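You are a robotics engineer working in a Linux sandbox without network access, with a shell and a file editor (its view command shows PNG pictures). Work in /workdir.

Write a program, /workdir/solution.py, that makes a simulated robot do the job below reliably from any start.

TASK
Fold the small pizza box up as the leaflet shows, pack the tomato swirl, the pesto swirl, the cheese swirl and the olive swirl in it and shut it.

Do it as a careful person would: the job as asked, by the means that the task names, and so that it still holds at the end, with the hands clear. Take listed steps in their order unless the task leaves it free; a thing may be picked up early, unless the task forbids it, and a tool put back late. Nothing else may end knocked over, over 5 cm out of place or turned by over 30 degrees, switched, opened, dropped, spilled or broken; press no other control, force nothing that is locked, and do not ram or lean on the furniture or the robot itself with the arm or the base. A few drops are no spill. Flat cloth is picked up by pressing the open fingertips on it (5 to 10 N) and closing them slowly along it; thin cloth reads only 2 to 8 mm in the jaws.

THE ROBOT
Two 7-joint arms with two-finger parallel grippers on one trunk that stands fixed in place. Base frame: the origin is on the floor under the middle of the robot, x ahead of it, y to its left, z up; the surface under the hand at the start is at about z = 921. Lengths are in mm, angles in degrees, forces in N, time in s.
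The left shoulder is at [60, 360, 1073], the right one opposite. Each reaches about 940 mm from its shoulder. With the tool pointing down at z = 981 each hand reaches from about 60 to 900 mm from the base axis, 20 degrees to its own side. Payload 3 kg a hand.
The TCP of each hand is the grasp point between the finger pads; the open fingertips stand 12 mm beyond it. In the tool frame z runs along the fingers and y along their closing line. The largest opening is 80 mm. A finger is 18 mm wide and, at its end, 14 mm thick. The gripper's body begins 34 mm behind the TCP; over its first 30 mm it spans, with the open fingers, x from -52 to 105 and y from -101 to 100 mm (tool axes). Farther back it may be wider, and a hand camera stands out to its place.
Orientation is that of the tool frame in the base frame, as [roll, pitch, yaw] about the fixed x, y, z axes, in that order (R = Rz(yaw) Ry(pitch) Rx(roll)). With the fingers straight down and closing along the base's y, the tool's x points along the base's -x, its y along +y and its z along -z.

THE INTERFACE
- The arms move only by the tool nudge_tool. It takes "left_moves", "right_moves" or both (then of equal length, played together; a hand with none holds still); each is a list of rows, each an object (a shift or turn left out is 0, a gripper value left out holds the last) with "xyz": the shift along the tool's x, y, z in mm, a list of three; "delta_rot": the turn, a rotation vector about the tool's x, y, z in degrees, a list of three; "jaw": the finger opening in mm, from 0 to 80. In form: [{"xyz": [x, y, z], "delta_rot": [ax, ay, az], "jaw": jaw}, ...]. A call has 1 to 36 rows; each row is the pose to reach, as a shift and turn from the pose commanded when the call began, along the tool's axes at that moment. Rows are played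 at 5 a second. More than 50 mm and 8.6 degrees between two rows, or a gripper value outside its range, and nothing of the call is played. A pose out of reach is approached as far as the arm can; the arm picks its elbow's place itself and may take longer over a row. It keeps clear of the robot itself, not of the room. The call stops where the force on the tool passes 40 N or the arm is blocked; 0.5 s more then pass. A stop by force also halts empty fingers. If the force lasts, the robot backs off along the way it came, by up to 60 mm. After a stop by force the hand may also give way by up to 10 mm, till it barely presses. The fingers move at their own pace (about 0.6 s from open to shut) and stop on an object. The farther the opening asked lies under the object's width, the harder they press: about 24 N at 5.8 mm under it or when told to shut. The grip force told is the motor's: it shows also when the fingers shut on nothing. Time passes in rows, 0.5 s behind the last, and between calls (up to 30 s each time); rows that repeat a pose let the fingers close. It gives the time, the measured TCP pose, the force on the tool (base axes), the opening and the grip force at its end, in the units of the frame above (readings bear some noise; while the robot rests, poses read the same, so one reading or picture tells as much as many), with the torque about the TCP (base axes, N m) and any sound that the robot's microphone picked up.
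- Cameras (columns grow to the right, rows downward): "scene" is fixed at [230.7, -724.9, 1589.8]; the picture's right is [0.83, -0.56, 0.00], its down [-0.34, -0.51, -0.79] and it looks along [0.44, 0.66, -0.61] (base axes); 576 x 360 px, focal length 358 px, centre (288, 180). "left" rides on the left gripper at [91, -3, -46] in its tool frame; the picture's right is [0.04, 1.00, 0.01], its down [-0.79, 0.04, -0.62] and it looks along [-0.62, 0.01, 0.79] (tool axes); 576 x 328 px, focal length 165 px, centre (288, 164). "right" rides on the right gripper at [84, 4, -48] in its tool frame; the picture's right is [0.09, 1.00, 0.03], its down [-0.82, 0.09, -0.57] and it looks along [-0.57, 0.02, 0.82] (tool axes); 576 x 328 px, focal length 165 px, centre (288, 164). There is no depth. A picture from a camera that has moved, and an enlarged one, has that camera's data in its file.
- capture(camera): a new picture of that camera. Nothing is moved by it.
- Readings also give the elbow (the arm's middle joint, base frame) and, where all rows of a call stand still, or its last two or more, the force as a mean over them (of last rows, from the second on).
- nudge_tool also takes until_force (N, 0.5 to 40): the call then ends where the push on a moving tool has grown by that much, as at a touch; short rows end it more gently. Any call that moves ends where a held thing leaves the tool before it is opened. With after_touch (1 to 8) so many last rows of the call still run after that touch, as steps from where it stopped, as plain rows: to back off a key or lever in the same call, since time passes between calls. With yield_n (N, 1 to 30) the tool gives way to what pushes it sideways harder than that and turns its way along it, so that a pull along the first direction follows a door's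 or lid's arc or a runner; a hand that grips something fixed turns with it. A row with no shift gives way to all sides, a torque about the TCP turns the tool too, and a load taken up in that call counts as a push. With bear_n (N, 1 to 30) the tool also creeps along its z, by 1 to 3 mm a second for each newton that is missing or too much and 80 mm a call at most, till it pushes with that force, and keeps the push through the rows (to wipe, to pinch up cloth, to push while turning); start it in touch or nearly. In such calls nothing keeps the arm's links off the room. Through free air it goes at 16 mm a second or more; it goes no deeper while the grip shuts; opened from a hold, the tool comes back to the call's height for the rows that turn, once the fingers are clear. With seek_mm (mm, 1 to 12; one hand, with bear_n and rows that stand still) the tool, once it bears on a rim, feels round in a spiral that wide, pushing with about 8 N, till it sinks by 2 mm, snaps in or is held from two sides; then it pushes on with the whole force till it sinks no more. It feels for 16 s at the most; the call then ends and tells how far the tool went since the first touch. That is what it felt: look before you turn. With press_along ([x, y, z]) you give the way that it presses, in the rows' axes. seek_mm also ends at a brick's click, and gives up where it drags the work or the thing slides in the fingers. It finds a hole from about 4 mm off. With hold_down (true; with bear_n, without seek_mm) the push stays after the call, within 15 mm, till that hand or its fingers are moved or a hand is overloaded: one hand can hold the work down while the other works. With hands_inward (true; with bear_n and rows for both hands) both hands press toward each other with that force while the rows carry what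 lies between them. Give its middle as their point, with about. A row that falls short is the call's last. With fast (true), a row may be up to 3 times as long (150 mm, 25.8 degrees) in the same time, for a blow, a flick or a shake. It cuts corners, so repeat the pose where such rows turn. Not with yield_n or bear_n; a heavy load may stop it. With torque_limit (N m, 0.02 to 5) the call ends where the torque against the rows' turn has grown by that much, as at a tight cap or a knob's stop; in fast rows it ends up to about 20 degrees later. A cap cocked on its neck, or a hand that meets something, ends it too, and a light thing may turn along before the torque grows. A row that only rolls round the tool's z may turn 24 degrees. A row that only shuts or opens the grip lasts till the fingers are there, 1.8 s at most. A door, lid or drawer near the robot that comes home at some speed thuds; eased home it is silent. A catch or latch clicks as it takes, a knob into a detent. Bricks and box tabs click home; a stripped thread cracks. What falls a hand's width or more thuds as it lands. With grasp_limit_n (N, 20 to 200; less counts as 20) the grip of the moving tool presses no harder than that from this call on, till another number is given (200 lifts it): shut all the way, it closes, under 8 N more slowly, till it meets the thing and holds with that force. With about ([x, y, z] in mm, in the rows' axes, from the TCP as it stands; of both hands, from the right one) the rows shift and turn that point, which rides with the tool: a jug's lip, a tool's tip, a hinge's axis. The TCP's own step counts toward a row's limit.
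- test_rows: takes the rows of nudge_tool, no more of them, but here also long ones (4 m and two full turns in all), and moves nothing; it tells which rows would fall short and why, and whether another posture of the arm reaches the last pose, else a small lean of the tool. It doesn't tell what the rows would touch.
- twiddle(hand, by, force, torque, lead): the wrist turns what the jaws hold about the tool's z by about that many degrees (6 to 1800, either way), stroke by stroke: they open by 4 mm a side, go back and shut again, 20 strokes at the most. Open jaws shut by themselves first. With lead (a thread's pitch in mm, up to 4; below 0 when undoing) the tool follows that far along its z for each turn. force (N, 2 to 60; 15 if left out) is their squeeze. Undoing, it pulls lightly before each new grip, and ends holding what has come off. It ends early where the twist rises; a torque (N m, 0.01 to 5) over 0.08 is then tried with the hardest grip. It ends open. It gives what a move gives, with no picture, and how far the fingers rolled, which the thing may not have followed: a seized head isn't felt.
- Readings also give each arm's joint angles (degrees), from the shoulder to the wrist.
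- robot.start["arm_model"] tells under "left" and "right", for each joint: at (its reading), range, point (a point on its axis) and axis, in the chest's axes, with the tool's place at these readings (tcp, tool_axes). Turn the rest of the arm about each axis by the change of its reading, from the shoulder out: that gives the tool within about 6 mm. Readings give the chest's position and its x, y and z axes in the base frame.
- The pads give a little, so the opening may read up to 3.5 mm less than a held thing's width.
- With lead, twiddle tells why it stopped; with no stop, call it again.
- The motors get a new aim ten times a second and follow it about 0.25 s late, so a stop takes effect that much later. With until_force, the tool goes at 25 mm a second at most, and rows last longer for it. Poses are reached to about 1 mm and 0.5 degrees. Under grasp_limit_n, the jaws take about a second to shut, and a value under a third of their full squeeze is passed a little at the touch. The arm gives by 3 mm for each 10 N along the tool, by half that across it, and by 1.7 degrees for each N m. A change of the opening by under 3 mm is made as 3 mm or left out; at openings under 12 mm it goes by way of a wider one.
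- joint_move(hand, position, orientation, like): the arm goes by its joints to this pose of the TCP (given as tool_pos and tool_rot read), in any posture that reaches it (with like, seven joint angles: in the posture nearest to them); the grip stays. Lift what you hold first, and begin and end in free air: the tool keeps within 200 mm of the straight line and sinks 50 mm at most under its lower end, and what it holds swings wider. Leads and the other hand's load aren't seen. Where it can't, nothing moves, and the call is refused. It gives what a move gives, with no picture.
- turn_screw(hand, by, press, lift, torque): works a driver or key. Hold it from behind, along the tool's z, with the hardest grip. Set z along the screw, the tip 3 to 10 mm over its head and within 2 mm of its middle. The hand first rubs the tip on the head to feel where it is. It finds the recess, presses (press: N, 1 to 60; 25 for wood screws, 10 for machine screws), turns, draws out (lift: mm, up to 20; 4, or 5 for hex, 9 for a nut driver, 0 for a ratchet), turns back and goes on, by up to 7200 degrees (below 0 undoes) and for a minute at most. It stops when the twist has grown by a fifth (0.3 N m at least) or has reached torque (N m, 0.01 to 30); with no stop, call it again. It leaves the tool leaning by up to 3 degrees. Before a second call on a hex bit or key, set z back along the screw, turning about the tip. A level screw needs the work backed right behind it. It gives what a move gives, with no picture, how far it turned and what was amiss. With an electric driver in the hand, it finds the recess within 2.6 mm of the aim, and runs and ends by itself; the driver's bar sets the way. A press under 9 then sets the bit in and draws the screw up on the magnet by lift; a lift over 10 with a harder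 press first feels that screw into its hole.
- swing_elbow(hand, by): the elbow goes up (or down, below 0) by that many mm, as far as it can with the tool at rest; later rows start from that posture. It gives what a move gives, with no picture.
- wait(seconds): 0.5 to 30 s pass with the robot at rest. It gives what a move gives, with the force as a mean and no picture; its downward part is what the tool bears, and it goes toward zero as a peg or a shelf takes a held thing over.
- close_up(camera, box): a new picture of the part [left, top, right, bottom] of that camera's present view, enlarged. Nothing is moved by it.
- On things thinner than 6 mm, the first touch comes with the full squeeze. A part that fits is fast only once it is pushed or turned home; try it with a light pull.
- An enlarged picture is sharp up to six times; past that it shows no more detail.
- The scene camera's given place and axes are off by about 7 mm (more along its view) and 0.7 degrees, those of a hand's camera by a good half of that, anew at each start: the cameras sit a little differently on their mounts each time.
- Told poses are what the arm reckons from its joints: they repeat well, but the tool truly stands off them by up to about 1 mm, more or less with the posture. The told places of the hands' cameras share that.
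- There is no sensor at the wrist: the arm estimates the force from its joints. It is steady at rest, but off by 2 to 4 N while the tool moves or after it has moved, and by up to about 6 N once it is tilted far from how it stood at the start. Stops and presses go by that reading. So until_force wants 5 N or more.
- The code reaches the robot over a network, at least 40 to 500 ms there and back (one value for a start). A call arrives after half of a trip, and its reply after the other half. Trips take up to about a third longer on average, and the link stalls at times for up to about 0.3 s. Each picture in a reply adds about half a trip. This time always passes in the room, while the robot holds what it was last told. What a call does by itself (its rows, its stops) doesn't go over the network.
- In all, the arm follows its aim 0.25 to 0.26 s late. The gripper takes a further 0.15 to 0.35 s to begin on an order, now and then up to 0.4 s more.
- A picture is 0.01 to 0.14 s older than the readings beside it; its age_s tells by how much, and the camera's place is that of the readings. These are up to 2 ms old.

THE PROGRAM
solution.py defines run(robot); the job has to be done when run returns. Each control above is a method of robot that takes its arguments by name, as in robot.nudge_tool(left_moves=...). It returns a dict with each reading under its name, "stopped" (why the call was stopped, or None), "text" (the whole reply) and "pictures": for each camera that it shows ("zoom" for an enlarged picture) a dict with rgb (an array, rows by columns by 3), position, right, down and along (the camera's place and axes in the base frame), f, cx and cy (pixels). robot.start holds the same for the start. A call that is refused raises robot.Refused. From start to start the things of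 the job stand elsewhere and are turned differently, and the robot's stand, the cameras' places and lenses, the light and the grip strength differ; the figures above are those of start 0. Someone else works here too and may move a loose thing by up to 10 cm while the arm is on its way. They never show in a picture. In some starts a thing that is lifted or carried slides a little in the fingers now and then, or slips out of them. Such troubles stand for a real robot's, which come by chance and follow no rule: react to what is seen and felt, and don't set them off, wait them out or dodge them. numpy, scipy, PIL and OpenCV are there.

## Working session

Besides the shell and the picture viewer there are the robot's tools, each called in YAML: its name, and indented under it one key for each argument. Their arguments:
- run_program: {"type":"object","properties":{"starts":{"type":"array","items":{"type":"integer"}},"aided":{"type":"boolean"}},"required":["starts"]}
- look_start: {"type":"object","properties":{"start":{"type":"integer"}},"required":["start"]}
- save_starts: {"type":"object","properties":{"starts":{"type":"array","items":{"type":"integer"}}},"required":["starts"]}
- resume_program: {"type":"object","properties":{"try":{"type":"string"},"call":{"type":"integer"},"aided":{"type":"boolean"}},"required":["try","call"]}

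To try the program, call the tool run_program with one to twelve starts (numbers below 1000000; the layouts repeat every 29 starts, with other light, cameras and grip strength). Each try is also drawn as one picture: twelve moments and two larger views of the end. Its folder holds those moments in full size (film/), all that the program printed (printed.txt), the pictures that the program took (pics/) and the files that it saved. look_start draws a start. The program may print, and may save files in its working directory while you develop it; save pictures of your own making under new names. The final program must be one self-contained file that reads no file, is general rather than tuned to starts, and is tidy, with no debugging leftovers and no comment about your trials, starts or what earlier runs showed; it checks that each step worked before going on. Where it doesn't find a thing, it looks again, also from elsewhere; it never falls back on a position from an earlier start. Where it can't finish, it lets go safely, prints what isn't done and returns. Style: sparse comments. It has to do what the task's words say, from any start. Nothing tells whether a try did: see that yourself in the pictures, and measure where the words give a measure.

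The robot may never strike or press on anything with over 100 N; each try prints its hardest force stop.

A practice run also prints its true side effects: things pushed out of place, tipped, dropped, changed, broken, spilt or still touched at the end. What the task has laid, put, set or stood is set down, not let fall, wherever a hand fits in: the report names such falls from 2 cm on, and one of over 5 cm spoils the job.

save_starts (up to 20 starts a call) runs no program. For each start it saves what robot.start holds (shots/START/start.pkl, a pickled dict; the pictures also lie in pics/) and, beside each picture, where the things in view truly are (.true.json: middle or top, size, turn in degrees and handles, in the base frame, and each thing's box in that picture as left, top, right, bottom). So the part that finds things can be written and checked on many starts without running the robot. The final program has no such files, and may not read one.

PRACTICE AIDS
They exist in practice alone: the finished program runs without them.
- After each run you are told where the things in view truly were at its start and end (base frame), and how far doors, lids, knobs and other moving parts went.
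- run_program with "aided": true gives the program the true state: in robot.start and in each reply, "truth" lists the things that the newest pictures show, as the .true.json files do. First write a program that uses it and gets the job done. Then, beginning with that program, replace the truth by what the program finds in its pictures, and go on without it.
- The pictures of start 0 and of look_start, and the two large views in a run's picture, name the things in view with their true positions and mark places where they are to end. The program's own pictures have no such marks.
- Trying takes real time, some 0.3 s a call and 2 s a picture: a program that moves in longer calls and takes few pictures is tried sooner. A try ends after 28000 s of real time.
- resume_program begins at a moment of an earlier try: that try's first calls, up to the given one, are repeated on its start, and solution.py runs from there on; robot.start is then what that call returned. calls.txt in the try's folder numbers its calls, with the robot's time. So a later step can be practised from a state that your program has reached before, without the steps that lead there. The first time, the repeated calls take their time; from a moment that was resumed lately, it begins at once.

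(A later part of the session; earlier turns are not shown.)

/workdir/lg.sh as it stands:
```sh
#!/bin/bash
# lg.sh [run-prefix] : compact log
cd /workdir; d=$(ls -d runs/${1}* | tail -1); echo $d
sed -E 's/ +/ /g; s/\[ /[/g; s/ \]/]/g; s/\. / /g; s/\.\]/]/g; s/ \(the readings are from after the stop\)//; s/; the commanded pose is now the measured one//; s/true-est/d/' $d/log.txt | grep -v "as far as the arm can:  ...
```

run_program:
  starts: [3135,3139,3142,3144,3145,3146]
  aided: true

```text
start 3135: the program ran to its end; ended at 777 s after 329 calls; force stops 0; side effects: none; picture: runs/111_start3135/film.png
truly, at the start (base frame, mm): small pizza box middle [647.0, -19.0, 931.0], turned -160.0 degrees; tomato swirl middle [786.0, 349.0, 954.0], turned 4.0 degrees; small pizza box inside top [648.0, -20.0, 933.0], turned -160.0 degrees; pesto swirl middle [674.0, 263.0, 954.0], turned -36.0 degrees; cheese swirl middle [797.0, 252.0, 954.0], turned 139.0 degrees; olive swirl middle [666.0, 343.0, 954.0], turned 43.0 degrees; small pizza box right side middle [542.0, -58.0, 931.0], turned to 0.0 degrees (shut 90.0, open 0.0); small pizza box right front ear middle [501.0, 52.0, 931.0], turned to -0.0 degrees (shut 90.0, open 0.0); small pizza box right back ear middle [583.0, -167.0, 931.0], turned to 0.0 degrees (shut 90.0, open 0.0); small pizza box front wall middle [606.0, 91.0, 931.0], turned to -0.0 degrees (shut 90.0, open 0.0); small pizza box wall top middle [596.0, 118.0, 931.0], turned to -0.0 degrees (shut 90.0, open 0.0); small pizza box inner wall middle [586.0, 145.0, 931.0], turned to -0.0 degrees (shut 90.0, open 0.0); small pizza box back wall middle [688.0, -129.0, 931.0], turned to -0.0 degrees (shut 90.0, open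 0.0); small pizza box left side middle [752.0, 20.0, 931.0], turned to 0.0 degrees (shut 90.0, open 0.0); small serving board middle [738.0, 316.0, 936.0], turned 94.0 degrees; small pizza box left front ear middle [711.0, 130.0, 931.0], turned to -0.0 degrees (shut 90.0, open 0.0)
truly, at the end (base frame, mm): small pizza box middle [689.0, -59.0, 931.0], turned 59.0 degrees; tomato swirl middle [786.0, 349.0, 954.0], turned 4.0 degrees; small pizza box inside top [688.0, -58.0, 933.0], turned 59.0 degrees; pesto swirl middle [674.0, 263.0, 954.0], turned -36.0 degrees; cheese swirl middle [797.0, 252.0, 954.0], turned 139.0 degrees; olive swirl middle [666.0, 343.0, 954.0], turned 43.0 degrees; small pizza box left lid wing middle [449.0, -7.0, 957.0], turned to 95.7 degrees (shut 90.0, open 0.0); small pizza box right lid wing middle [533.0, 130.0, 957.0], turned to 95.3 degrees (shut 90.0, open 0.0); small pizza box right back ear middle [647.0, 35.0, 957.0], turned to 97.2 degrees (shut 90.0, open 0.0); small pizza box left back ear middle [586.0, -65.0, 957.0], turned to 95.3 degrees (shut 90.0, open 0.0); small pizza box lid middle [493.0, 60.0, 937.0], turned to -1.1 degrees (shut 90.0, open 0.0); small pizza box back wall middle [589.0, 2.0, 933.0], turned to 2.9 degrees (shut 90.0, open 0.0); small pizza box lid flap middle [414.0, 108.0, 959.0], turned to 69.7 degrees (shut 90.0, open 0.0); small pizza box right side middle [734.0, 15.0, 957.0], turned to 89.1 degrees (shut 90.0, open 0.0); small pizza box left side middle [644.0, -134.0, 957.0], turned to 89.1 degrees (shut 90.0, open 0.0); small pizza box wall top middle [765.0, -105.0, 983.0], turned to 84.9 degrees (shut 90.0, open 0.0)
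truly, parts that move: small pizza box right side turns from 90 (shut) to 0 (open) degrees: 0 at the start, -0.3 to 137.5 on the way, 89.1 at the end; small pizza box right front ear turns from 90 (shut) to 0 (open) degrees: -0 at the start, -6 to 148.3 on the way, 89.6 at the end; small pizza box right back ear turns from 90 (shut) to 0 (open) degrees: 0 at the start, -6 to 167.4 on the way, 97.2 at the end; small pizza box front wall turns from 90 (shut) to 0 (open) degrees: -0 at the start, -0 to 90.5 on the way, 89.5 at the end; small pizza box wall top turns from 90 (shut) to 0 (open) degrees: -0 at the start, -0 to 85 on the way, 84.9 at the end; small pizza box inner wall turns from 90 (shut) to 0 (open) degrees: -0 at the start, -0 to 112.8 on the way, 94.2 at the end; small pizza box back wall turns from 90 (shut) to 0 (open) degrees: -0 at the start, -0.3 to 18.5 on the way, 2.9 at the end; small pizza box left side turns from 90 (shut) to 0 (open) degrees: 0 at the start, 0 to 138.5 on the way, 89.1 at the end
lay_out 0 0; fold_sides 84 172; fold_ears 148 316; fold_front 195 452; fold_lid 228 543; The box is folded, packed and shut.

start 3139: the program ran to its end; ended at 725 s after 306 calls; force stops 0; side effects: none; picture: runs/111_start3139/film.png
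truly, at the start (base frame, mm): small pizza box middle [677.0, -73.0, 928.0], turned 73.0 degrees; tomato swirl middle [681.0, 392.0, 949.0], turned -135.0 degrees; small pizza box inside top [675.0, -72.0, 929.0], turned 73.0 degrees; pesto swirl middle [599.0, 409.0, 949.0], turned 52.0 degrees; cheese swirl middle [607.0, 316.0, 949.0], turned -156.0 degrees; olive swirl middle [675.0, 306.0, 949.0], turned 124.0 degrees; small pizza box left back ear middle [532.0, -145.0, 928.0], turned to 0.0 degrees (shut 90.0, open 0.0); small pizza box back wall middle [565.0, -38.0, 928.0], turned to -0.0 degrees (shut 90.0, open 0.0); small pizza box left side middle [643.0, -180.0, 928.0], turned to 0.0 degrees (shut 90.0, open 0.0); small pizza box left lid wing middle [424.0, -101.0, 928.0], turned to 0.0 degrees (shut 90.0, open 0.0); small serving board middle [654.0, 341.0, 932.0], turned 2.0 degrees; small pizza box lid middle [458.0, -5.0, 928.0], turned to 0.0 degrees (shut 90.0, open 0.0); small pizza box right back ear middle [598.0, 69.0, 928.0], turned to 0.0 degrees (shut 90.0, open 0.0); small pizza box left front ear middle [756.0, -214.0, 928.0], turned to -0.0 degrees (shut 90.0, open 0.0); small pizza box right side middle [710.0, 35.0, 928.0], turned to 0.0 degrees (shut 90.0, open 0.0); small pizza box front wall middle [789.0, -107.0, 928.0], turned to -0.0 degrees (shut 90.0, open 0.0)
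truly, at the end (base frame, mm): small pizza box middle [593.0, -97.0, 928.0], turned 51.0 degrees; tomato swirl middle [681.0, 392.0, 949.0], turned -135.0 degrees; small pizza box inside top [592.0, -95.0, 929.0], turned 51.0 degrees; pesto swirl middle [599.0, 409.0, 949.0], turned 52.0 degrees; cheese swirl middle [607.0, 316.0, 949.0], turned -156.0 degrees; olive swirl middle [675.0, 306.0, 949.0], turned 124.0 degrees; small pizza box left lid wing middle [362.0, -15.0, 953.0], turned to 94.1 degrees (shut 90.0, open 0.0); small pizza box right lid wing middle [462.0, 111.0, 953.0], turned to 94.6 degrees (shut 90.0, open 0.0); small pizza box right back ear middle [563.0, 2.0, 953.0], turned to 96.5 degrees (shut 90.0, open 0.0); small pizza box left back ear middle [490.0, -89.0, 954.0], turned to 95.6 degrees (shut 90.0, open 0.0); small pizza box lid middle [414.0, 46.0, 933.0], turned to -1.3 degrees (shut 90.0, open 0.0); small pizza box back wall middle [502.0, -23.0, 929.0], turned to 2.7 degrees (shut 90.0, open 0.0); small pizza box lid flap middle [341.0, 105.0, 954.0], turned to 67.5 degrees (shut 90.0, open 0.0); small pizza box right side middle [647.0, -29.0, 954.0], turned to 91.1 degrees (shut 90.0, open 0.0); small pizza box left side middle [539.0, -164.0, 954.0], turned to 89.2 degrees (shut 90.0, open 0.0); small pizza box wall top middle [663.0, -152.0, 979.0], turned to 90.1 degrees (shut 90.0, open 0.0)
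truly, parts that move: small pizza box left back ear turns from 90 (shut) to 0 (open) degrees: 0 at the start, -9 to 164.5 on the way, 95.6 at the end; small pizza box back wall turns from 90 (shut) to 0 (open) degrees: -0 at the start, -0 to 18.3 on the way, 2.7 at the end; small pizza box left side turns from 90 (shut) to 0 (open) degrees: 0 at the start, 0 to 139 on the way, 89.2 at the end; small pizza box left lid wing turns from 90 (shut) to 0 (open) degrees: 0 at the start, 0 to 160.5 on the way, 94.1 at the end; small pizza box lid turns from 90 (shut) to 0 (open) degrees: 0 at the start, -2.6 to 0 on the way, -1.3 at the end; small pizza box right back ear turns from 90 (shut) to 0 (open) degrees: 0 at the start, -5.6 to 165.5 on the way, 96.5 at the end; small pizza box left front ear turns from 90 (shut) to 0 (open) degrees: -0 at the start, -9.1 to 142.6 on the way, 89.6 at the end; small pizza box right side turns from 90 (shut) to 0 (open) degrees: 0 at the start, 0 to 137.3 on the way, 91.1 at the end
lay_out 0 0; fold_sides 64 132; fold_ears 129 275; fold_front 174 412; fold_lid 205 490; The box is folded, packed and shut.

start 3142: the program ran to its end; ended at 907 s after 362 calls; force stops 0; side effects: none; picture: runs/111_start3142/film.png
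truly, at the start (base frame, mm): small pizza box middle [602.0, -63.0, 928.0], turned 116.0 degrees; tomato swirl middle [655.0, 324.0, 951.0], turned -178.0 degrees; small pizza box inside top [600.0, -63.0, 929.0], turned 116.0 degrees; pesto swirl middle [544.0, 329.0, 951.0], turned 114.0 degrees; cheese swirl middle [662.0, 225.0, 951.0], turned 16.0 degrees; olive swirl middle [536.0, 246.0, 951.0], turned 18.0 degrees; small serving board middle [611.0, 283.0, 933.0], turned 75.0 degrees; small pizza box back wall middle [496.0, -114.0, 928.0], turned to -0.0 degrees (shut 90.0, open 0.0); small pizza box right side middle [552.0, 38.0, 928.0], turned to 0.0 degrees (shut 90.0, open 0.0); small pizza box right back ear middle [447.0, -14.0, 928.0], turned to 0.0 degrees (shut 90.0, open 0.0); small pizza box left side middle [651.0, -163.0, 928.0], turned to 0.0 degrees (shut 90.0, open 0.0); small pizza box left back ear middle [547.0, -215.0, 928.0], turned to 0.0 degrees (shut 90.0, open 0.0); small pizza box front wall middle [707.0, -11.0, 928.0], turned to -0.0 degrees (shut 90.0, open 0.0); small pizza box lid middle [396.0, -164.0, 928.0], turned to 0.0 degrees (shut 90.0, open 0.0); small pizza box wall top middle [733.0, 2.0, 928.0], turned to -0.0 degrees (shut 90.0, open 0.0); small pizza box right front ear middle [657.0, 90.0, 928.0], turned to -0.0 degrees (shut 90.0, open 0.0)
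truly, at the end (base frame, mm): small pizza box middle [572.0, -108.0, 928.0], turned 50.0 degrees; tomato swirl middle [655.0, 324.0, 951.0], turned -178.0 degrees; small pizza box inside top [571.0, -107.0, 929.0], turned 50.0 degrees; pesto swirl middle [544.0, 329.0, 951.0], turned 114.0 degrees; cheese swirl middle [662.0, 225.0, 951.0], turned 16.0 degrees; olive swirl middle [536.0, 246.0, 951.0], turned 18.0 degrees; small pizza box left lid wing middle [343.0, -19.0, 953.0], turned to 96.6 degrees (shut 90.0, open 0.0); small pizza box right lid wing middle [446.0, 103.0, 953.0], turned to 96.2 degrees (shut 90.0, open 0.0); small pizza box right back ear middle [545.0, -9.0, 953.0], turned to 98.1 degrees (shut 90.0, open 0.0); small pizza box left back ear middle [469.0, -97.0, 954.0], turned to 95.0 degrees (shut 90.0, open 0.0); small pizza box lid middle [397.0, 40.0, 933.0], turned to -1.2 degrees (shut 90.0, open 0.0); small pizza box back wall middle [482.0, -32.0, 929.0], turned to 2.8 degrees (shut 90.0, open 0.0); small pizza box lid flap middle [327.0, 99.0, 956.0], turned to 74.9 degrees (shut 90.0, open 0.0); small pizza box right side middle [628.0, -42.0, 953.0], turned to 89.7 degrees (shut 90.0, open 0.0); small pizza box left side middle [516.0, -174.0, 953.0], turned to 89.2 degrees (shut 90.0, open 0.0); small serving board middle [611.0, 283.0, 933.0], turned 75.0 degrees
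truly, parts that move: small pizza box back wall turns from 90 (shut) to 0 (open) degrees: -0 at the start, -0 to 18.8 on the way, 2.8 at the end; small pizza box right side turns from 90 (shut) to 0 (open) degrees: 0 at the start, 0 to 137 on the way, 89.7 at the end; small pizza box right back ear turns from 90 (shut) to 0 (open) degrees: 0 at the start, -5.1 to 168.4 on the way, 98.1 at the end; small pizza box left side turns from 90 (shut) to 0 (open) degrees: 0 at the start, 0 to 138.3 on the way, 89.2 at the end; small pizza box left back ear turns from 90 (shut) to 0 (open) degrees: 0 at the start, -7.8 to 167 on the way, 95 at the end; small pizza box front wall turns from 90 (shut) to 0 (open) degrees: -0 at the start, -0 to 90.5 on the way, 89.4 at the end; small pizza box lid turns from 90 (shut) to 0 (open) degrees: 0 at the start, -2.7 to 0 on the way, -1.2 at the end; small pizza box wall top turns from 90 (shut) to 0 (open) degrees: -0 at the start, -0.4 to 97.3 on the way, 90.3 at the end
lay_out 0 0; fold_sides 67 147; fold_ears 160 372; fold_front 208 523; fold_lid 238 606; The box is folded, packed and shut.

start 3144: the program ran to its end; ended at 796 s after 341 calls; force stops 2, the hardest at 40 N; side effects: none; picture: runs/111_start3144/film.png
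truly, at the start (base frame, mm): small pizza box middle [530.0, -40.0, 927.0], turned -133.0 degrees; tomato swirl middle [616.0, 384.0, 949.0], turned 42.0 degrees; small pizza box inside top [531.0, -41.0, 929.0], turned -133.0 degrees; pesto swirl middle [525.0, 292.0, 949.0], turned -134.0 degrees; cheese swirl middle [593.0, 267.0, 949.0], turned -136.0 degrees; olive swirl middle [532.0, 393.0, 949.0], turned -38.0 degrees; small pizza box left side middle [607.0, 41.0, 927.0], turned to 0.0 degrees (shut 90.0, open 0.0); small pizza box front wall middle [445.0, 40.0, 927.0], turned to -0.0 degrees (shut 90.0, open 0.0); small pizza box left front ear middle [522.0, 122.0, 927.0], turned to -0.0 degrees (shut 90.0, open 0.0); small pizza box back wall middle [615.0, -121.0, 927.0], turned to -0.0 degrees (shut 90.0, open 0.0); small pizza box left back ear middle [692.0, -39.0, 927.0], turned to 0.0 degrees (shut 90.0, open 0.0); small pizza box wall top middle [424.0, 60.0, 927.0], turned to -0.0 degrees (shut 90.0, open 0.0); small serving board middle [580.0, 320.0, 931.0], turned 180.0 degrees; small pizza box right side middle [453.0, -122.0, 927.0], turned to 0.0 degrees (shut 90.0, open 0.0); small pizza box inner wall middle [403.0, 80.0, 927.0], turned to -0.0 degrees (shut 90.0, open 0.0); small pizza box right front ear middle [367.0, -41.0, 927.0], turned to -0.0 degrees (shut 90.0, open 0.0)
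truly, at the end (base frame, mm): small pizza box middle [521.0, -162.0, 927.0], turned 44.0 degrees; tomato swirl middle [616.0, 384.0, 949.0], turned 42.0 degrees; small pizza box inside top [520.0, -160.0, 929.0], turned 44.0 degrees; pesto swirl middle [525.0, 292.0, 949.0], turned -134.0 degrees; cheese swirl middle [593.0, 267.0, 949.0], turned -136.0 degrees; olive swirl middle [532.0, 393.0, 949.0], turned -38.0 degrees; small pizza box right lid wing middle [417.0, 60.0, 953.0], turned to 96.4 degrees (shut 90.0, open 0.0); small pizza box left lid wing middle [303.0, -50.0, 953.0], turned to 96.3 degrees (shut 90.0, open 0.0); small pizza box left back ear middle [420.0, -141.0, 953.0], turned to 96.2 degrees (shut 90.0, open 0.0); small pizza box right back ear middle [504.0, -61.0, 952.0], turned to 97.8 degrees (shut 90.0, open 0.0); small pizza box lid middle [362.0, 3.0, 933.0], turned to -1.1 degrees (shut 90.0, open 0.0); small pizza box back wall middle [440.0, -77.0, 929.0], turned to 3.0 degrees (shut 90.0, open 0.0); small pizza box lid flap middle [297.0, 70.0, 956.0], turned to 69.8 degrees (shut 90.0, open 0.0); small pizza box left side middle [459.0, -222.0, 953.0], turned to 89.2 degrees (shut 90.0, open 0.0); small pizza box right side middle [583.0, -102.0, 953.0], turned to 90.5 degrees (shut 90.0, open 0.0); small pizza box wall top middle [583.0, -225.0, 978.0], turned to 90.2 degrees (shut 90.0, open 0.0)
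truly, parts that move: small pizza box left side turns from 90 (shut) to 0 (open) degrees: 0 at the start, 0 to 137.9 on the way, 89.2 at the end; small pizza box front wall turns from 90 (shut) to 0 (open) degrees: -0 at the start, -0.1 to 90.5 on the way, 89.4 at the end; small pizza box left front ear turns from 90 (shut) to 0 (open) degrees: -0 at the start, -6.8 to 143.8 on the way, 89.6 at the end; small pizza box back wall turns from 90 (shut) to 0 (open) degrees: -0 at the start, -0 to 18.6 on the way, 3 at the end; small pizza box left back ear turns from 90 (shut) to 0 (open) degrees: 0 at the start, -6.7 to 166.2 on the way, 96.2 at the end; small pizza box wall top turns from 90 (shut) to 0 (open) degrees: -0 at the start, -0 to 98.4 on the way, 90.2 at the end; small pizza box right side turns from 90 (shut) to 0 (open) degrees: 0 at the start, 0 to 137.7 on the way, 90.5 at the end; small pizza box inner wall turns from 90 (shut) to 0 (open) degrees: -0 at the start, -0 to 110.5 on the way, 89 at the end
lay_out 0 0; A move failed: a hand was stopped
A move failed: a hand was stopped
fold_sides 95 198; fold_ears 159 342; fold_front 206 480; fold_lid 237 560; The box is folded, packed and shut.

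start 3145: the program ran to its end; ended at 865 s after 374 calls; force stops 3, the hardest at 40 N; side effects: none; picture: runs/111_start3145/film.png
truly, at the start (base frame, mm): small pizza box middle [577.0, -152.0, 918.0], turned -108.0 degrees; tomato swirl middle [569.0, 339.0, 939.0], turned -48.0 degrees; small pizza box inside top [579.0, -152.0, 920.0], turned -108.0 degrees; pesto swirl middle [616.0, 206.0, 939.0], turned 53.0 degrees; cheese swirl middle [686.0, 290.0, 939.0], turned 104.0 degrees; olive swirl middle [554.0, 269.0, 939.0], turned -18.0 degrees; small serving board middle [602.0, 280.0, 922.0], turned -113.0 degrees; small pizza box front wall middle [466.0, -115.0, 918.0], turned to -0.0 degrees (shut 90.0, open 0.0); small pizza box wall top middle [438.0, -106.0, 918.0], turned to -0.0 degrees (shut 90.0, open 0.0); small pizza box left front ear middle [501.0, -9.0, 918.0], turned to -0.0 degrees (shut 90.0, open 0.0); small pizza box inner wall middle [411.0, -97.0, 918.0], turned to -0.0 degrees (shut 90.0, open 0.0); small pizza box left side middle [612.0, -45.0, 918.0], turned to 0.0 degrees (shut 90.0, open 0.0); small pizza box right front ear middle [431.0, -221.0, 918.0], turned to -0.0 degrees (shut 90.0, open 0.0); small pizza box right side middle [542.0, -258.0, 918.0], turned to 0.0 degrees (shut 90.0, open 0.0); small pizza box back wall middle [689.0, -188.0, 918.0], turned to -0.0 degrees (shut 90.0, open 0.0); small pizza box left back ear middle [723.0, -82.0, 918.0], turned to 0.0 degrees (shut 90.0, open 0.0)
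truly, at the end (base frame, mm): small pizza box middle [570.0, -110.0, 918.0], turned 50.0 degrees; tomato swirl middle [569.0, 339.0, 939.0], turned -48.0 degrees; small pizza box inside top [568.0, -109.0, 920.0], turned 50.0 degrees; pesto swirl middle [616.0, 206.0, 939.0], turned 53.0 degrees; cheese swirl middle [686.0, 290.0, 939.0], turned 104.0 degrees; olive swirl middle [554.0, 269.0, 939.0], turned -18.0 degrees; small pizza box left lid wing middle [341.0, -20.0, 944.0], turned to 96.0 degrees (shut 90.0, open 0.0); small pizza box right lid wing middle [445.0, 102.0, 944.0], turned to 96.0 degrees (shut 90.0, open 0.0); small pizza box right back ear middle [541.0, -10.0, 943.0], turned to 93.3 degrees (shut 90.0, open 0.0); small pizza box left back ear middle [467.0, -99.0, 944.0], turned to 96.6 degrees (shut 90.0, open 0.0); small pizza box lid middle [395.0, 39.0, 924.0], turned to -1.2 degrees (shut 90.0, open 0.0); small pizza box back wall middle [480.0, -34.0, 920.0], turned to 3.1 degrees (shut 90.0, open 0.0); small pizza box lid flap middle [324.0, 100.0, 947.0], turned to 68.9 degrees (shut 90.0, open 0.0); small pizza box right side middle [626.0, -44.0, 944.0], turned to 90.7 degrees (shut 90.0, open 0.0); small pizza box left side middle [513.0, -176.0, 944.0], turned to 89.2 degrees (shut 90.0, open 0.0); small serving board middle [602.0, 280.0, 922.0], turned -113.0 degrees
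truly, parts that move: small pizza box front wall turns from 90 (shut) to 0 (open) degrees: -0 at the start, -0 to 90.5 on the way, 89.4 at the end; small pizza box wall top turns from 90 (shut) to 0 (open) degrees: -0 at the start, -0.1 to 98.2 on the way, 90.6 at the end; small pizza box left front ear turns from 90 (shut) to 0 (open) degrees: -0 at the start, -6.7 to 143.7 on the way, 89.6 at the end; small pizza box inner wall turns from 90 (shut) to 0 (open) degrees: -0 at the start, -0 to 109.4 on the way, 88.6 at the end; small pizza box left side turns from 90 (shut) to 0 (open) degrees: 0 at the start, 0 to 137.8 on the way, 89.2 at the end; small pizza box right front ear turns from 90 (shut) to 0 (open) degrees: -0 at the start, -6.5 to 148.3 on the way, 89.6 at the end; small pizza box right side turns from 90 (shut) to 0 (open) degrees: 0 at the start, 0 to 137.7 on the way, 90.7 at the end; small pizza box back wall turns from 90 (shut) to 0 (open) degrees: -0 at the start, -0 to 18.6 on the way, 3.1 at the end
lay_out 0 0; A move failed: a hand was stopped
A move failed: a hand was stopped
fold_sides 108 223; A move failed: a hand was stopped
fold_ears 182 384; fold_front 230 531; fold_lid 261 611; The box is folded, packed and shut.

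start 3146: the program ran to its end; ended at 891 s after 326 calls; force stops 1, the hardest at 54 N; side effects: none; picture: runs/111_start3146/film.png
truly, at the start (base frame, mm): small pizza box middle [651.0, -30.0, 936.0], turned 159.0 degrees; tomato swirl middle [641.0, 437.0, 959.0], turned 72.0 degrees; small pizza box inside top [651.0, -31.0, 938.0], turned 159.0 degrees; pesto swirl middle [694.0, 383.0, 959.0], turned -78.0 degrees; cheese swirl middle [580.0, 328.0, 959.0], turned -24.0 degrees; olive swirl middle [560.0, 429.0, 959.0], turned 116.0 degrees; small pizza box right side middle [547.0, 11.0, 936.0], turned to 0.0 degrees (shut 90.0, open 0.0); small pizza box right back ear middle [504.0, -98.0, 936.0], turned to 0.0 degrees (shut 90.0, open 0.0); small pizza box right front ear middle [590.0, 121.0, 936.0], turned to -0.0 degrees (shut 90.0, open 0.0); small pizza box back wall middle [609.0, -139.0, 936.0], turned to -0.0 degrees (shut 90.0, open 0.0); small pizza box front wall middle [694.0, 80.0, 936.0], turned to -0.0 degrees (shut 90.0, open 0.0); small pizza box wall top middle [704.0, 107.0, 936.0], turned to -0.0 degrees (shut 90.0, open 0.0); small pizza box right lid wing middle [472.0, -209.0, 936.0], turned to 0.0 degrees (shut 90.0, open 0.0); small serving board middle [629.0, 397.0, 941.0], turned 110.0 degrees; small pizza box inner wall middle [715.0, 133.0, 936.0], turned to -0.0 degrees (shut 90.0, open 0.0); small pizza box left side middle [756.0, -70.0, 936.0], turned to 0.0 degrees (shut 90.0, open 0.0)
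truly, at the end (base frame, mm): small pizza box middle [565.0, -115.0, 936.0], turned 48.0 degrees; tomato swirl middle [641.0, 437.0, 959.0], turned 72.0 degrees; small pizza box inside top [563.0, -114.0, 938.0], turned 48.0 degrees; pesto swirl middle [694.0, 383.0, 959.0], turned -78.0 degrees; cheese swirl middle [580.0, 328.0, 959.0], turned -24.0 degrees; olive swirl middle [560.0, 429.0, 959.0], turned 116.0 degrees; small pizza box right lid wing middle [445.0, 99.0, 963.0], turned to 95.9 degrees (shut 90.0, open 0.0); small pizza box left lid wing middle [338.0, -21.0, 963.0], turned to 94.8 degrees (shut 90.0, open 0.0); small pizza box right back ear middle [539.0, -14.0, 962.0], turned to 94.9 degrees (shut 90.0, open 0.0); small pizza box left back ear middle [462.0, -102.0, 962.0], turned to 95.2 degrees (shut 90.0, open 0.0); small pizza box lid middle [393.0, 37.0, 943.0], turned to -1.1 degrees (shut 90.0, open 0.0); small pizza box back wall middle [477.0, -37.0, 938.0], turned to 3.5 degrees (shut 90.0, open 0.0); small pizza box lid flap middle [324.0, 99.0, 967.0], turned to 69.6 degrees (shut 90.0, open 0.0); small pizza box right side middle [622.0, -50.0, 962.0], turned to 89.2 degrees (shut 90.0, open 0.0); small pizza box left side middle [507.0, -180.0, 962.0], turned to 89.2 degrees (shut 90.0, open 0.0); small pizza box wall top middle [631.0, -174.0, 988.0], turned to 90.2 degrees (shut 90.0, open 0.0)
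truly, parts that move: small pizza box right side turns from 90 (shut) to 0 (open) degrees: 0 at the start, 0 to 137.9 on the way, 89.2 at the end; small pizza box right back ear turns from 90 (shut) to 0 (open) degrees: 0 at the start, -6.9 to 165.7 on the way, 94.9 at the end; small pizza box right front ear turns from 90 (shut) to 0 (open) degrees: -0 at the start, -6.9 to 145.9 on the way, 89.6 at the end; small pizza box back wall turns from 90 (shut) to 0 (open) degrees: -0 at the start, -0 to 18.4 on the way, 3.5 at the end; small pizza box front wall turns from 90 (shut) to 0 (open) degrees: -0 at the start, -0 to 90.5 on the way, 89.4 at the end; small pizza box wall top turns from 90 (shut) to 0 (open) degrees: -0 at the start, -0 to 97.4 on the way, 90.2 at the end; small pizza box right lid wing turns from 90 (shut) to 0 (open) degrees: 0 at the start, -0.1 to 162.7 on the way, 95.9 at the end; small pizza box inner wall turns from 90 (shut) to 0 (open) degrees: -0 at the start, -0 to 105.1 on the way, 89 at the end
lay_out 0 0; A move failed: a hand was stopped
fold_sides 77 192; fold_ears 142 361; fold_front 190 520; fold_lid 221 610; The box is folded, packed and shut.
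```

```bash
cd /workdir && for s in 3144 3145 3146; do ./lg.sh 111_start$s 240 | grep -B5 -A5 'HARD'; echo ======; done; grep -h -E ' (slid|slide|press|pressed) ' runs/111_*/log.txt | grep -v '>>' | sed -E 's/ +/ /g' | cut -c1-170 | head -50; grep -n -A16 'def slide' src/hands.py
```

```text
15 29 height [926]
18 34 SEEN 0.99 [529.8 -41.5 926] 136.7 d [1.2 -0.9 -0] -0.1
18 34 stroke [470 -30 0] -32.6 [174 -50 -116 112] [450 -38.4 97.4] 22.0
18 34 >> slide
22 ! stopped in row 21 (left hand): the force on the tool passed its limit at 40 N
22 48 HARD attempt:1078 move(*args) slide:677 self.play({s: [(f.world(b.local(g.cmd[s][0])), f.R @ b.R.T @
22 48 hard | l [221.3 -55.4 4.2] F [-0 0 1] j9.3 | r [-0.2 193.2 4.1] F [-0 1 -0] j0.0
 PRINT A move failed: a hand was stopped
22 48 failed | l [221.3 -55.4 4.2] F [-0 0 1] j9.3 | r [-0.2 193.2 4.1] F [-0 1 -0] j0.0
26 55 SEEN 0.99 [447 -30 926] 118.6 d [1.9 0.1 -0] 0.0
29 57 SEEN 0.98 [446.3 -29.7 926] 118.5 d [1.1 -0.6 -0] 0.0
29 57 stroke [470 -30 0] -32.6 [174 50 -215 103] [506.4 -38.5 37.4] 16.0
29 57 >> slide
33 ! stopped in row 14 (left hand): the force on the tool passed its limit at 40 N
33 69 HARD attempt:1078 move(*args) slide:677 self.play({s: [(f.world(b.local(g.cmd[s][0])), f.R @ b.R.T @
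33 69 hard | l [160.7 -43 4.5] F [0 1 1] j9.9 | r [-161.1 182.8 4.1] F [1 2 -0] j0.0
 PRINT A move failed: a hand was stopped
33 69 failed | l [160.7 -43 4.5] F [0 1 1] j9.9 | r [-161.1 182.8 4.1] F [1 2 -0] j0.0
37 76 SEEN 0.96 [459.5 -39.6 926] 92.6 d [1.4 -0.1 -0] 0.1
37 76 stroke [470 -30 0] -32.6 [174 50 -215 -103] [513.7 -51.4 17.4] 14.0
======
34 68 SEEN 0.94 [434.8 -237.3 916.9] -131.3 d [-0.9 0.5 0.1] 0.0
34 68 stroke [470 -40 0] -33.3 [-215 -103 174 50] [477.7 -148 -61] 13.0
34 68 >> slide
36 elbow right [-38 -47 29 166 31 61 -104] [-25 -44 15 167 20 57 -96] [-76.1, -271.0, 1356.2]
39 ! stopped in row 4 (right hand): the force on the tool passed its limit at 40 N
39 78 HARD attempt:1078 move(*args) slide:677 self.play({s: [(f.world(b.local(g.cmd[s][0])), f.R @ b.R.T @
39 78 hard | l [-203.6 -116 4.5] F [2 -2 2] j0.0 | r [170 70.6 4.2] F [0 0 2] j3.8
 PRINT A move failed: a hand was stopped
39 78 failed | l [-203.6 -116 4.5] F [2 -2 2] j0.0 | r [170 70.6 4.2] F [0 0 2] j3.8
43 84 SEEN 0.93 [438 -241.4 916.9] -125.5 d [-0.6 1.3 0.1] -0.2
43 84 stroke [470 -40 0] -33.3 [-215 -103 174 50] [483.5 -124.1 -55.6] 12.0
43 84 >> slide
47 ! stopped in row 6 (right hand): the force on the tool passed its limit at 40 N
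47 93 HARD attempt:1078 move(*args) slide:677 self.play({s: [(f.world(b.local(g.cmd[s][0])), f.R @ b.R.T @
47 93 hard | l [-194.7 -124.6 4.8] F [0 -1 -1] j0.0 | r [167.7 78.2 4.1] F [1 -1 4] j7.4
 PRINT A move failed: a hand was stopped
47 93 failed | l [-194.7 -124.6 4.8] F [0 -1 -1] j0.0 | r [167.7 78.2 4.1] F [1 -1 4] j7.4
51 98 SEEN 0.96 [440.1 -247.1 916.9] -117.6 d [0.5 0.6 0.1] -0.2
51 98 stroke [470 -40 0] -33.3 [-215 103 174 50] [483.7 -100.1 -50.8] 11.0
--
142 302 bite | l [0.7 102.4 30.1] F [0 -1 -2] j49.9 | r [15.1 -96.8 5] F [-3 -4 19] j0.0
144 311 top | r [15.6 -96.5 5.5] F [-2 -3 19] j0.0
151 322 SEEN 0.86 [471.8 -44.4 917.1] -34.8 d [0.4 -0.2 -0.1] -0.3 *ls 25/26 *rs 17/18
151 322 >> fold_over left 42 25 142 left side
156 ! stopped in row 14 (right hand): the force on the tool passed its limit at 40 N
156 332 HARD attempt:1078 move(*args) fold_over:753 self.work(s, [at(a) for a in np.linspace(start, over, int((o
156 332 hard | l [-14.7 107.1 39.6] F [-0 0 -2] j0.0 | r [15.1 -40.2 6] F [-3 -6 12] j9.3
 PRINT A move failed: a hand was stopped
156 332 failed | l [-14.7 107.1 39.6] F [-0 0 -2] j0.0 | r [15.1 -40.2 6] F [-3 -6 12] j9.3
160 338 SEEN 0.88 [463.7 -69.8 917.1] -33.0 d [0.2 -0.4 -0.1] -0.2 *ls 36/37
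160 338 >> fold_over left 42 36 142 left side
======
15 34 height [935.1]
18 39 SEEN 0.99 [649.9 -28.8 935.1] 68.6 d [-0.2 -1.7 -0.1] 0.1
18 39 stroke [470 -40 0] -33.3 [174 50 -215 103] [527.4 5.7 36.7] 16.0
18 39 >> slide
22 ! stopped in row 32 (right hand): the force on the tool passed its limit at 54 N
22 58 HARD attempt:1078 move(*args) slide:677 self.play({s: [(f.world(b.local(g.cmd[s][0])), f.R @ b.R.T @
22 58 hard | l [164.4 76.6 4.5] F [-1 2 2] j0.0 | r [-161.8 305.7 1] F [-1 -1 -1] j9.9
 PRINT A move failed: a hand was stopped
22 58 failed | l [164.4 76.6 4.5] F [-1 2 2] j0.0 | r [-161.8 305.7 1] F [-1 -1 -1] j9.9
26 66 SEEN 0.99 [566.4 -17.4 935.1] 50.8 d [-1.3 -1.9 -0.1] 0.1
29 70 SEEN 0.98 [565.1 -18 935.1] 51.0 d [-0.1 -2.5 -0.1] -0.0
======
22 47 slid | l [ 74.6 -105.9 3.5] F [ 3. -3. 7.] j0.0 | r [-81.7 260. 2.9] F [-8. 5. 8.] j0.0
30 66 slid | l [123.2 53.9 3.2] F [-2. 3. 9.] j0.0 | r [-119.6 120.1 3.8] F [ 2. -5. 7.] j0.0
40 86 slid | l [-227.1 222.9 3.4] F [-3. 4. 8.] j0.0 | r [ -39. -128.1 3.4] F [ 7. -4. 7.] j0.0
49 102 slid | l [-220.9 112.8 3.4] F [ 2. -3. 7.] j0.0 | r [166.2 44. 3.9] F [3. 2. 4.] j0.0
22 48 slid | l [-351.5 132.7 4. ] F [-1. 1. 10.] j0.0 | r [ -91.5 -167.6 4.2] F [ 6. -2. 7.] j0.0
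30 64 slid | l [-271.8 97.5 4. ] F [4. 0. 9.] j0.0 | r [115.2 31.5 4.1] F [5. 2. 6.] j0.0
22 51 slid | l [ -3.6 133.5 4. ] F [1. 2. 7.] j0.0 | r [-135. -59.3 4.1] F [ 2. -4. 7.] j0.0
31 70 slid | l [-189.5 197.4 4. ] F [ 1. -3. 6.] j0.0 | r [ 99.1 -102.1 3.8] F [2. 3. 5.] j0.0
42 94 slid | l [ 80.1 -210.8 4.1] F [ 6. 3. 12.] j0.0 | r [-168.9 126.8 3.8] F [-3. 1. 10.] j0.0
50 110 slid | l [63.6 84.1 3.9] F [-2. -2. 9.] j0.0 | r [-94.9 -80.2 4.1] F [ 6. -1. 6.] j0.0
59 127 slid | l [-184. 155.7 3.7] F [-3. -2. 12.] j0.0 | r [183.7 14.6 3.8] F [-0. 1. 5.] j0.0
22 46 slid | l [266.6 -35. 4.2] F [-6. -0. 4.] j0.0 | r [-87.3 134.1 3.7] F [ 4. -2. 11.] j0.0
30 65 slid | l [ 58.3 -63.4 4.7] F [-3. 3. 7.] j0.0 | r [-87.5 176.8 3.9] F [ 8. -3. 14.] j0.0
56 117 slid | l [-331.7 -187. 4.4] F [-1. -4. 10.] j0.0 | r [-125.4 153.1 3.7] F [ 7. 4. 10.] j0.0
65 137 slid | l [-314.7 25. 4.1] F [-2. -0. 11.] j0.0 | r [ 58.4 155.6 3.9] F [ 5. -2. 8.] j0.0
73 153 slid | l [-230.5 98.1 4.1] F [ 1. -0. 8.] j0.0 | r [162.4 79.6 4. ] F [ 2. -4. 9.] j0.0
33 85 slid | l [115.3 -20.8 4.5] F [-0. 2. 7.] j0.0 | r [-160. 39.7 4. ] F [ 5. -5. 6.] j0.0
42 108 slid | l [-187.5 166. 4.1] F [-2. 4. 11.] j0.0 | r [ 87.1 -152.3 3.7] F [ 6. -1. 8.] j0.0
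87:    def slide(self, way, spots):
88-        """Presses on the flat blank and slides it through a list of places."""
89-        g, b = self.rig, self.box
90-        line = unit((*(spots['left'] - spots['right']), 0)) if len(spots) == 2 else Y @ b.R
91-        self.travel({s: self.presser(p, line * SIGN[s], 6) for s, p in spots.items()})
92-        self.play({s: [self.pressed(s, 4)] for s in spots}, mm=2)
93-        frames = [Frame((x, y, b.o[2]), yaw) for x, y, yaw in way]
94-        self.play({s: [(f.world(b.local(g.cmd[s][0])), f.R @ b.R.T @ g.cmd[s][1]) for f in frames] for s in spots},
95-                  mm=9)
96-        self.note('slid')
97-        self.box = frames[-1]
98-        self.let_go(*spots)
99-
100-    def carry(self, s, goal):
101-        b = self.box
102-        self.travel({s: self.wall_grip(s, -50), OTHER[s]: self.aside(OTHER[s], b, goal)})
103-        self.pinch(s)
```

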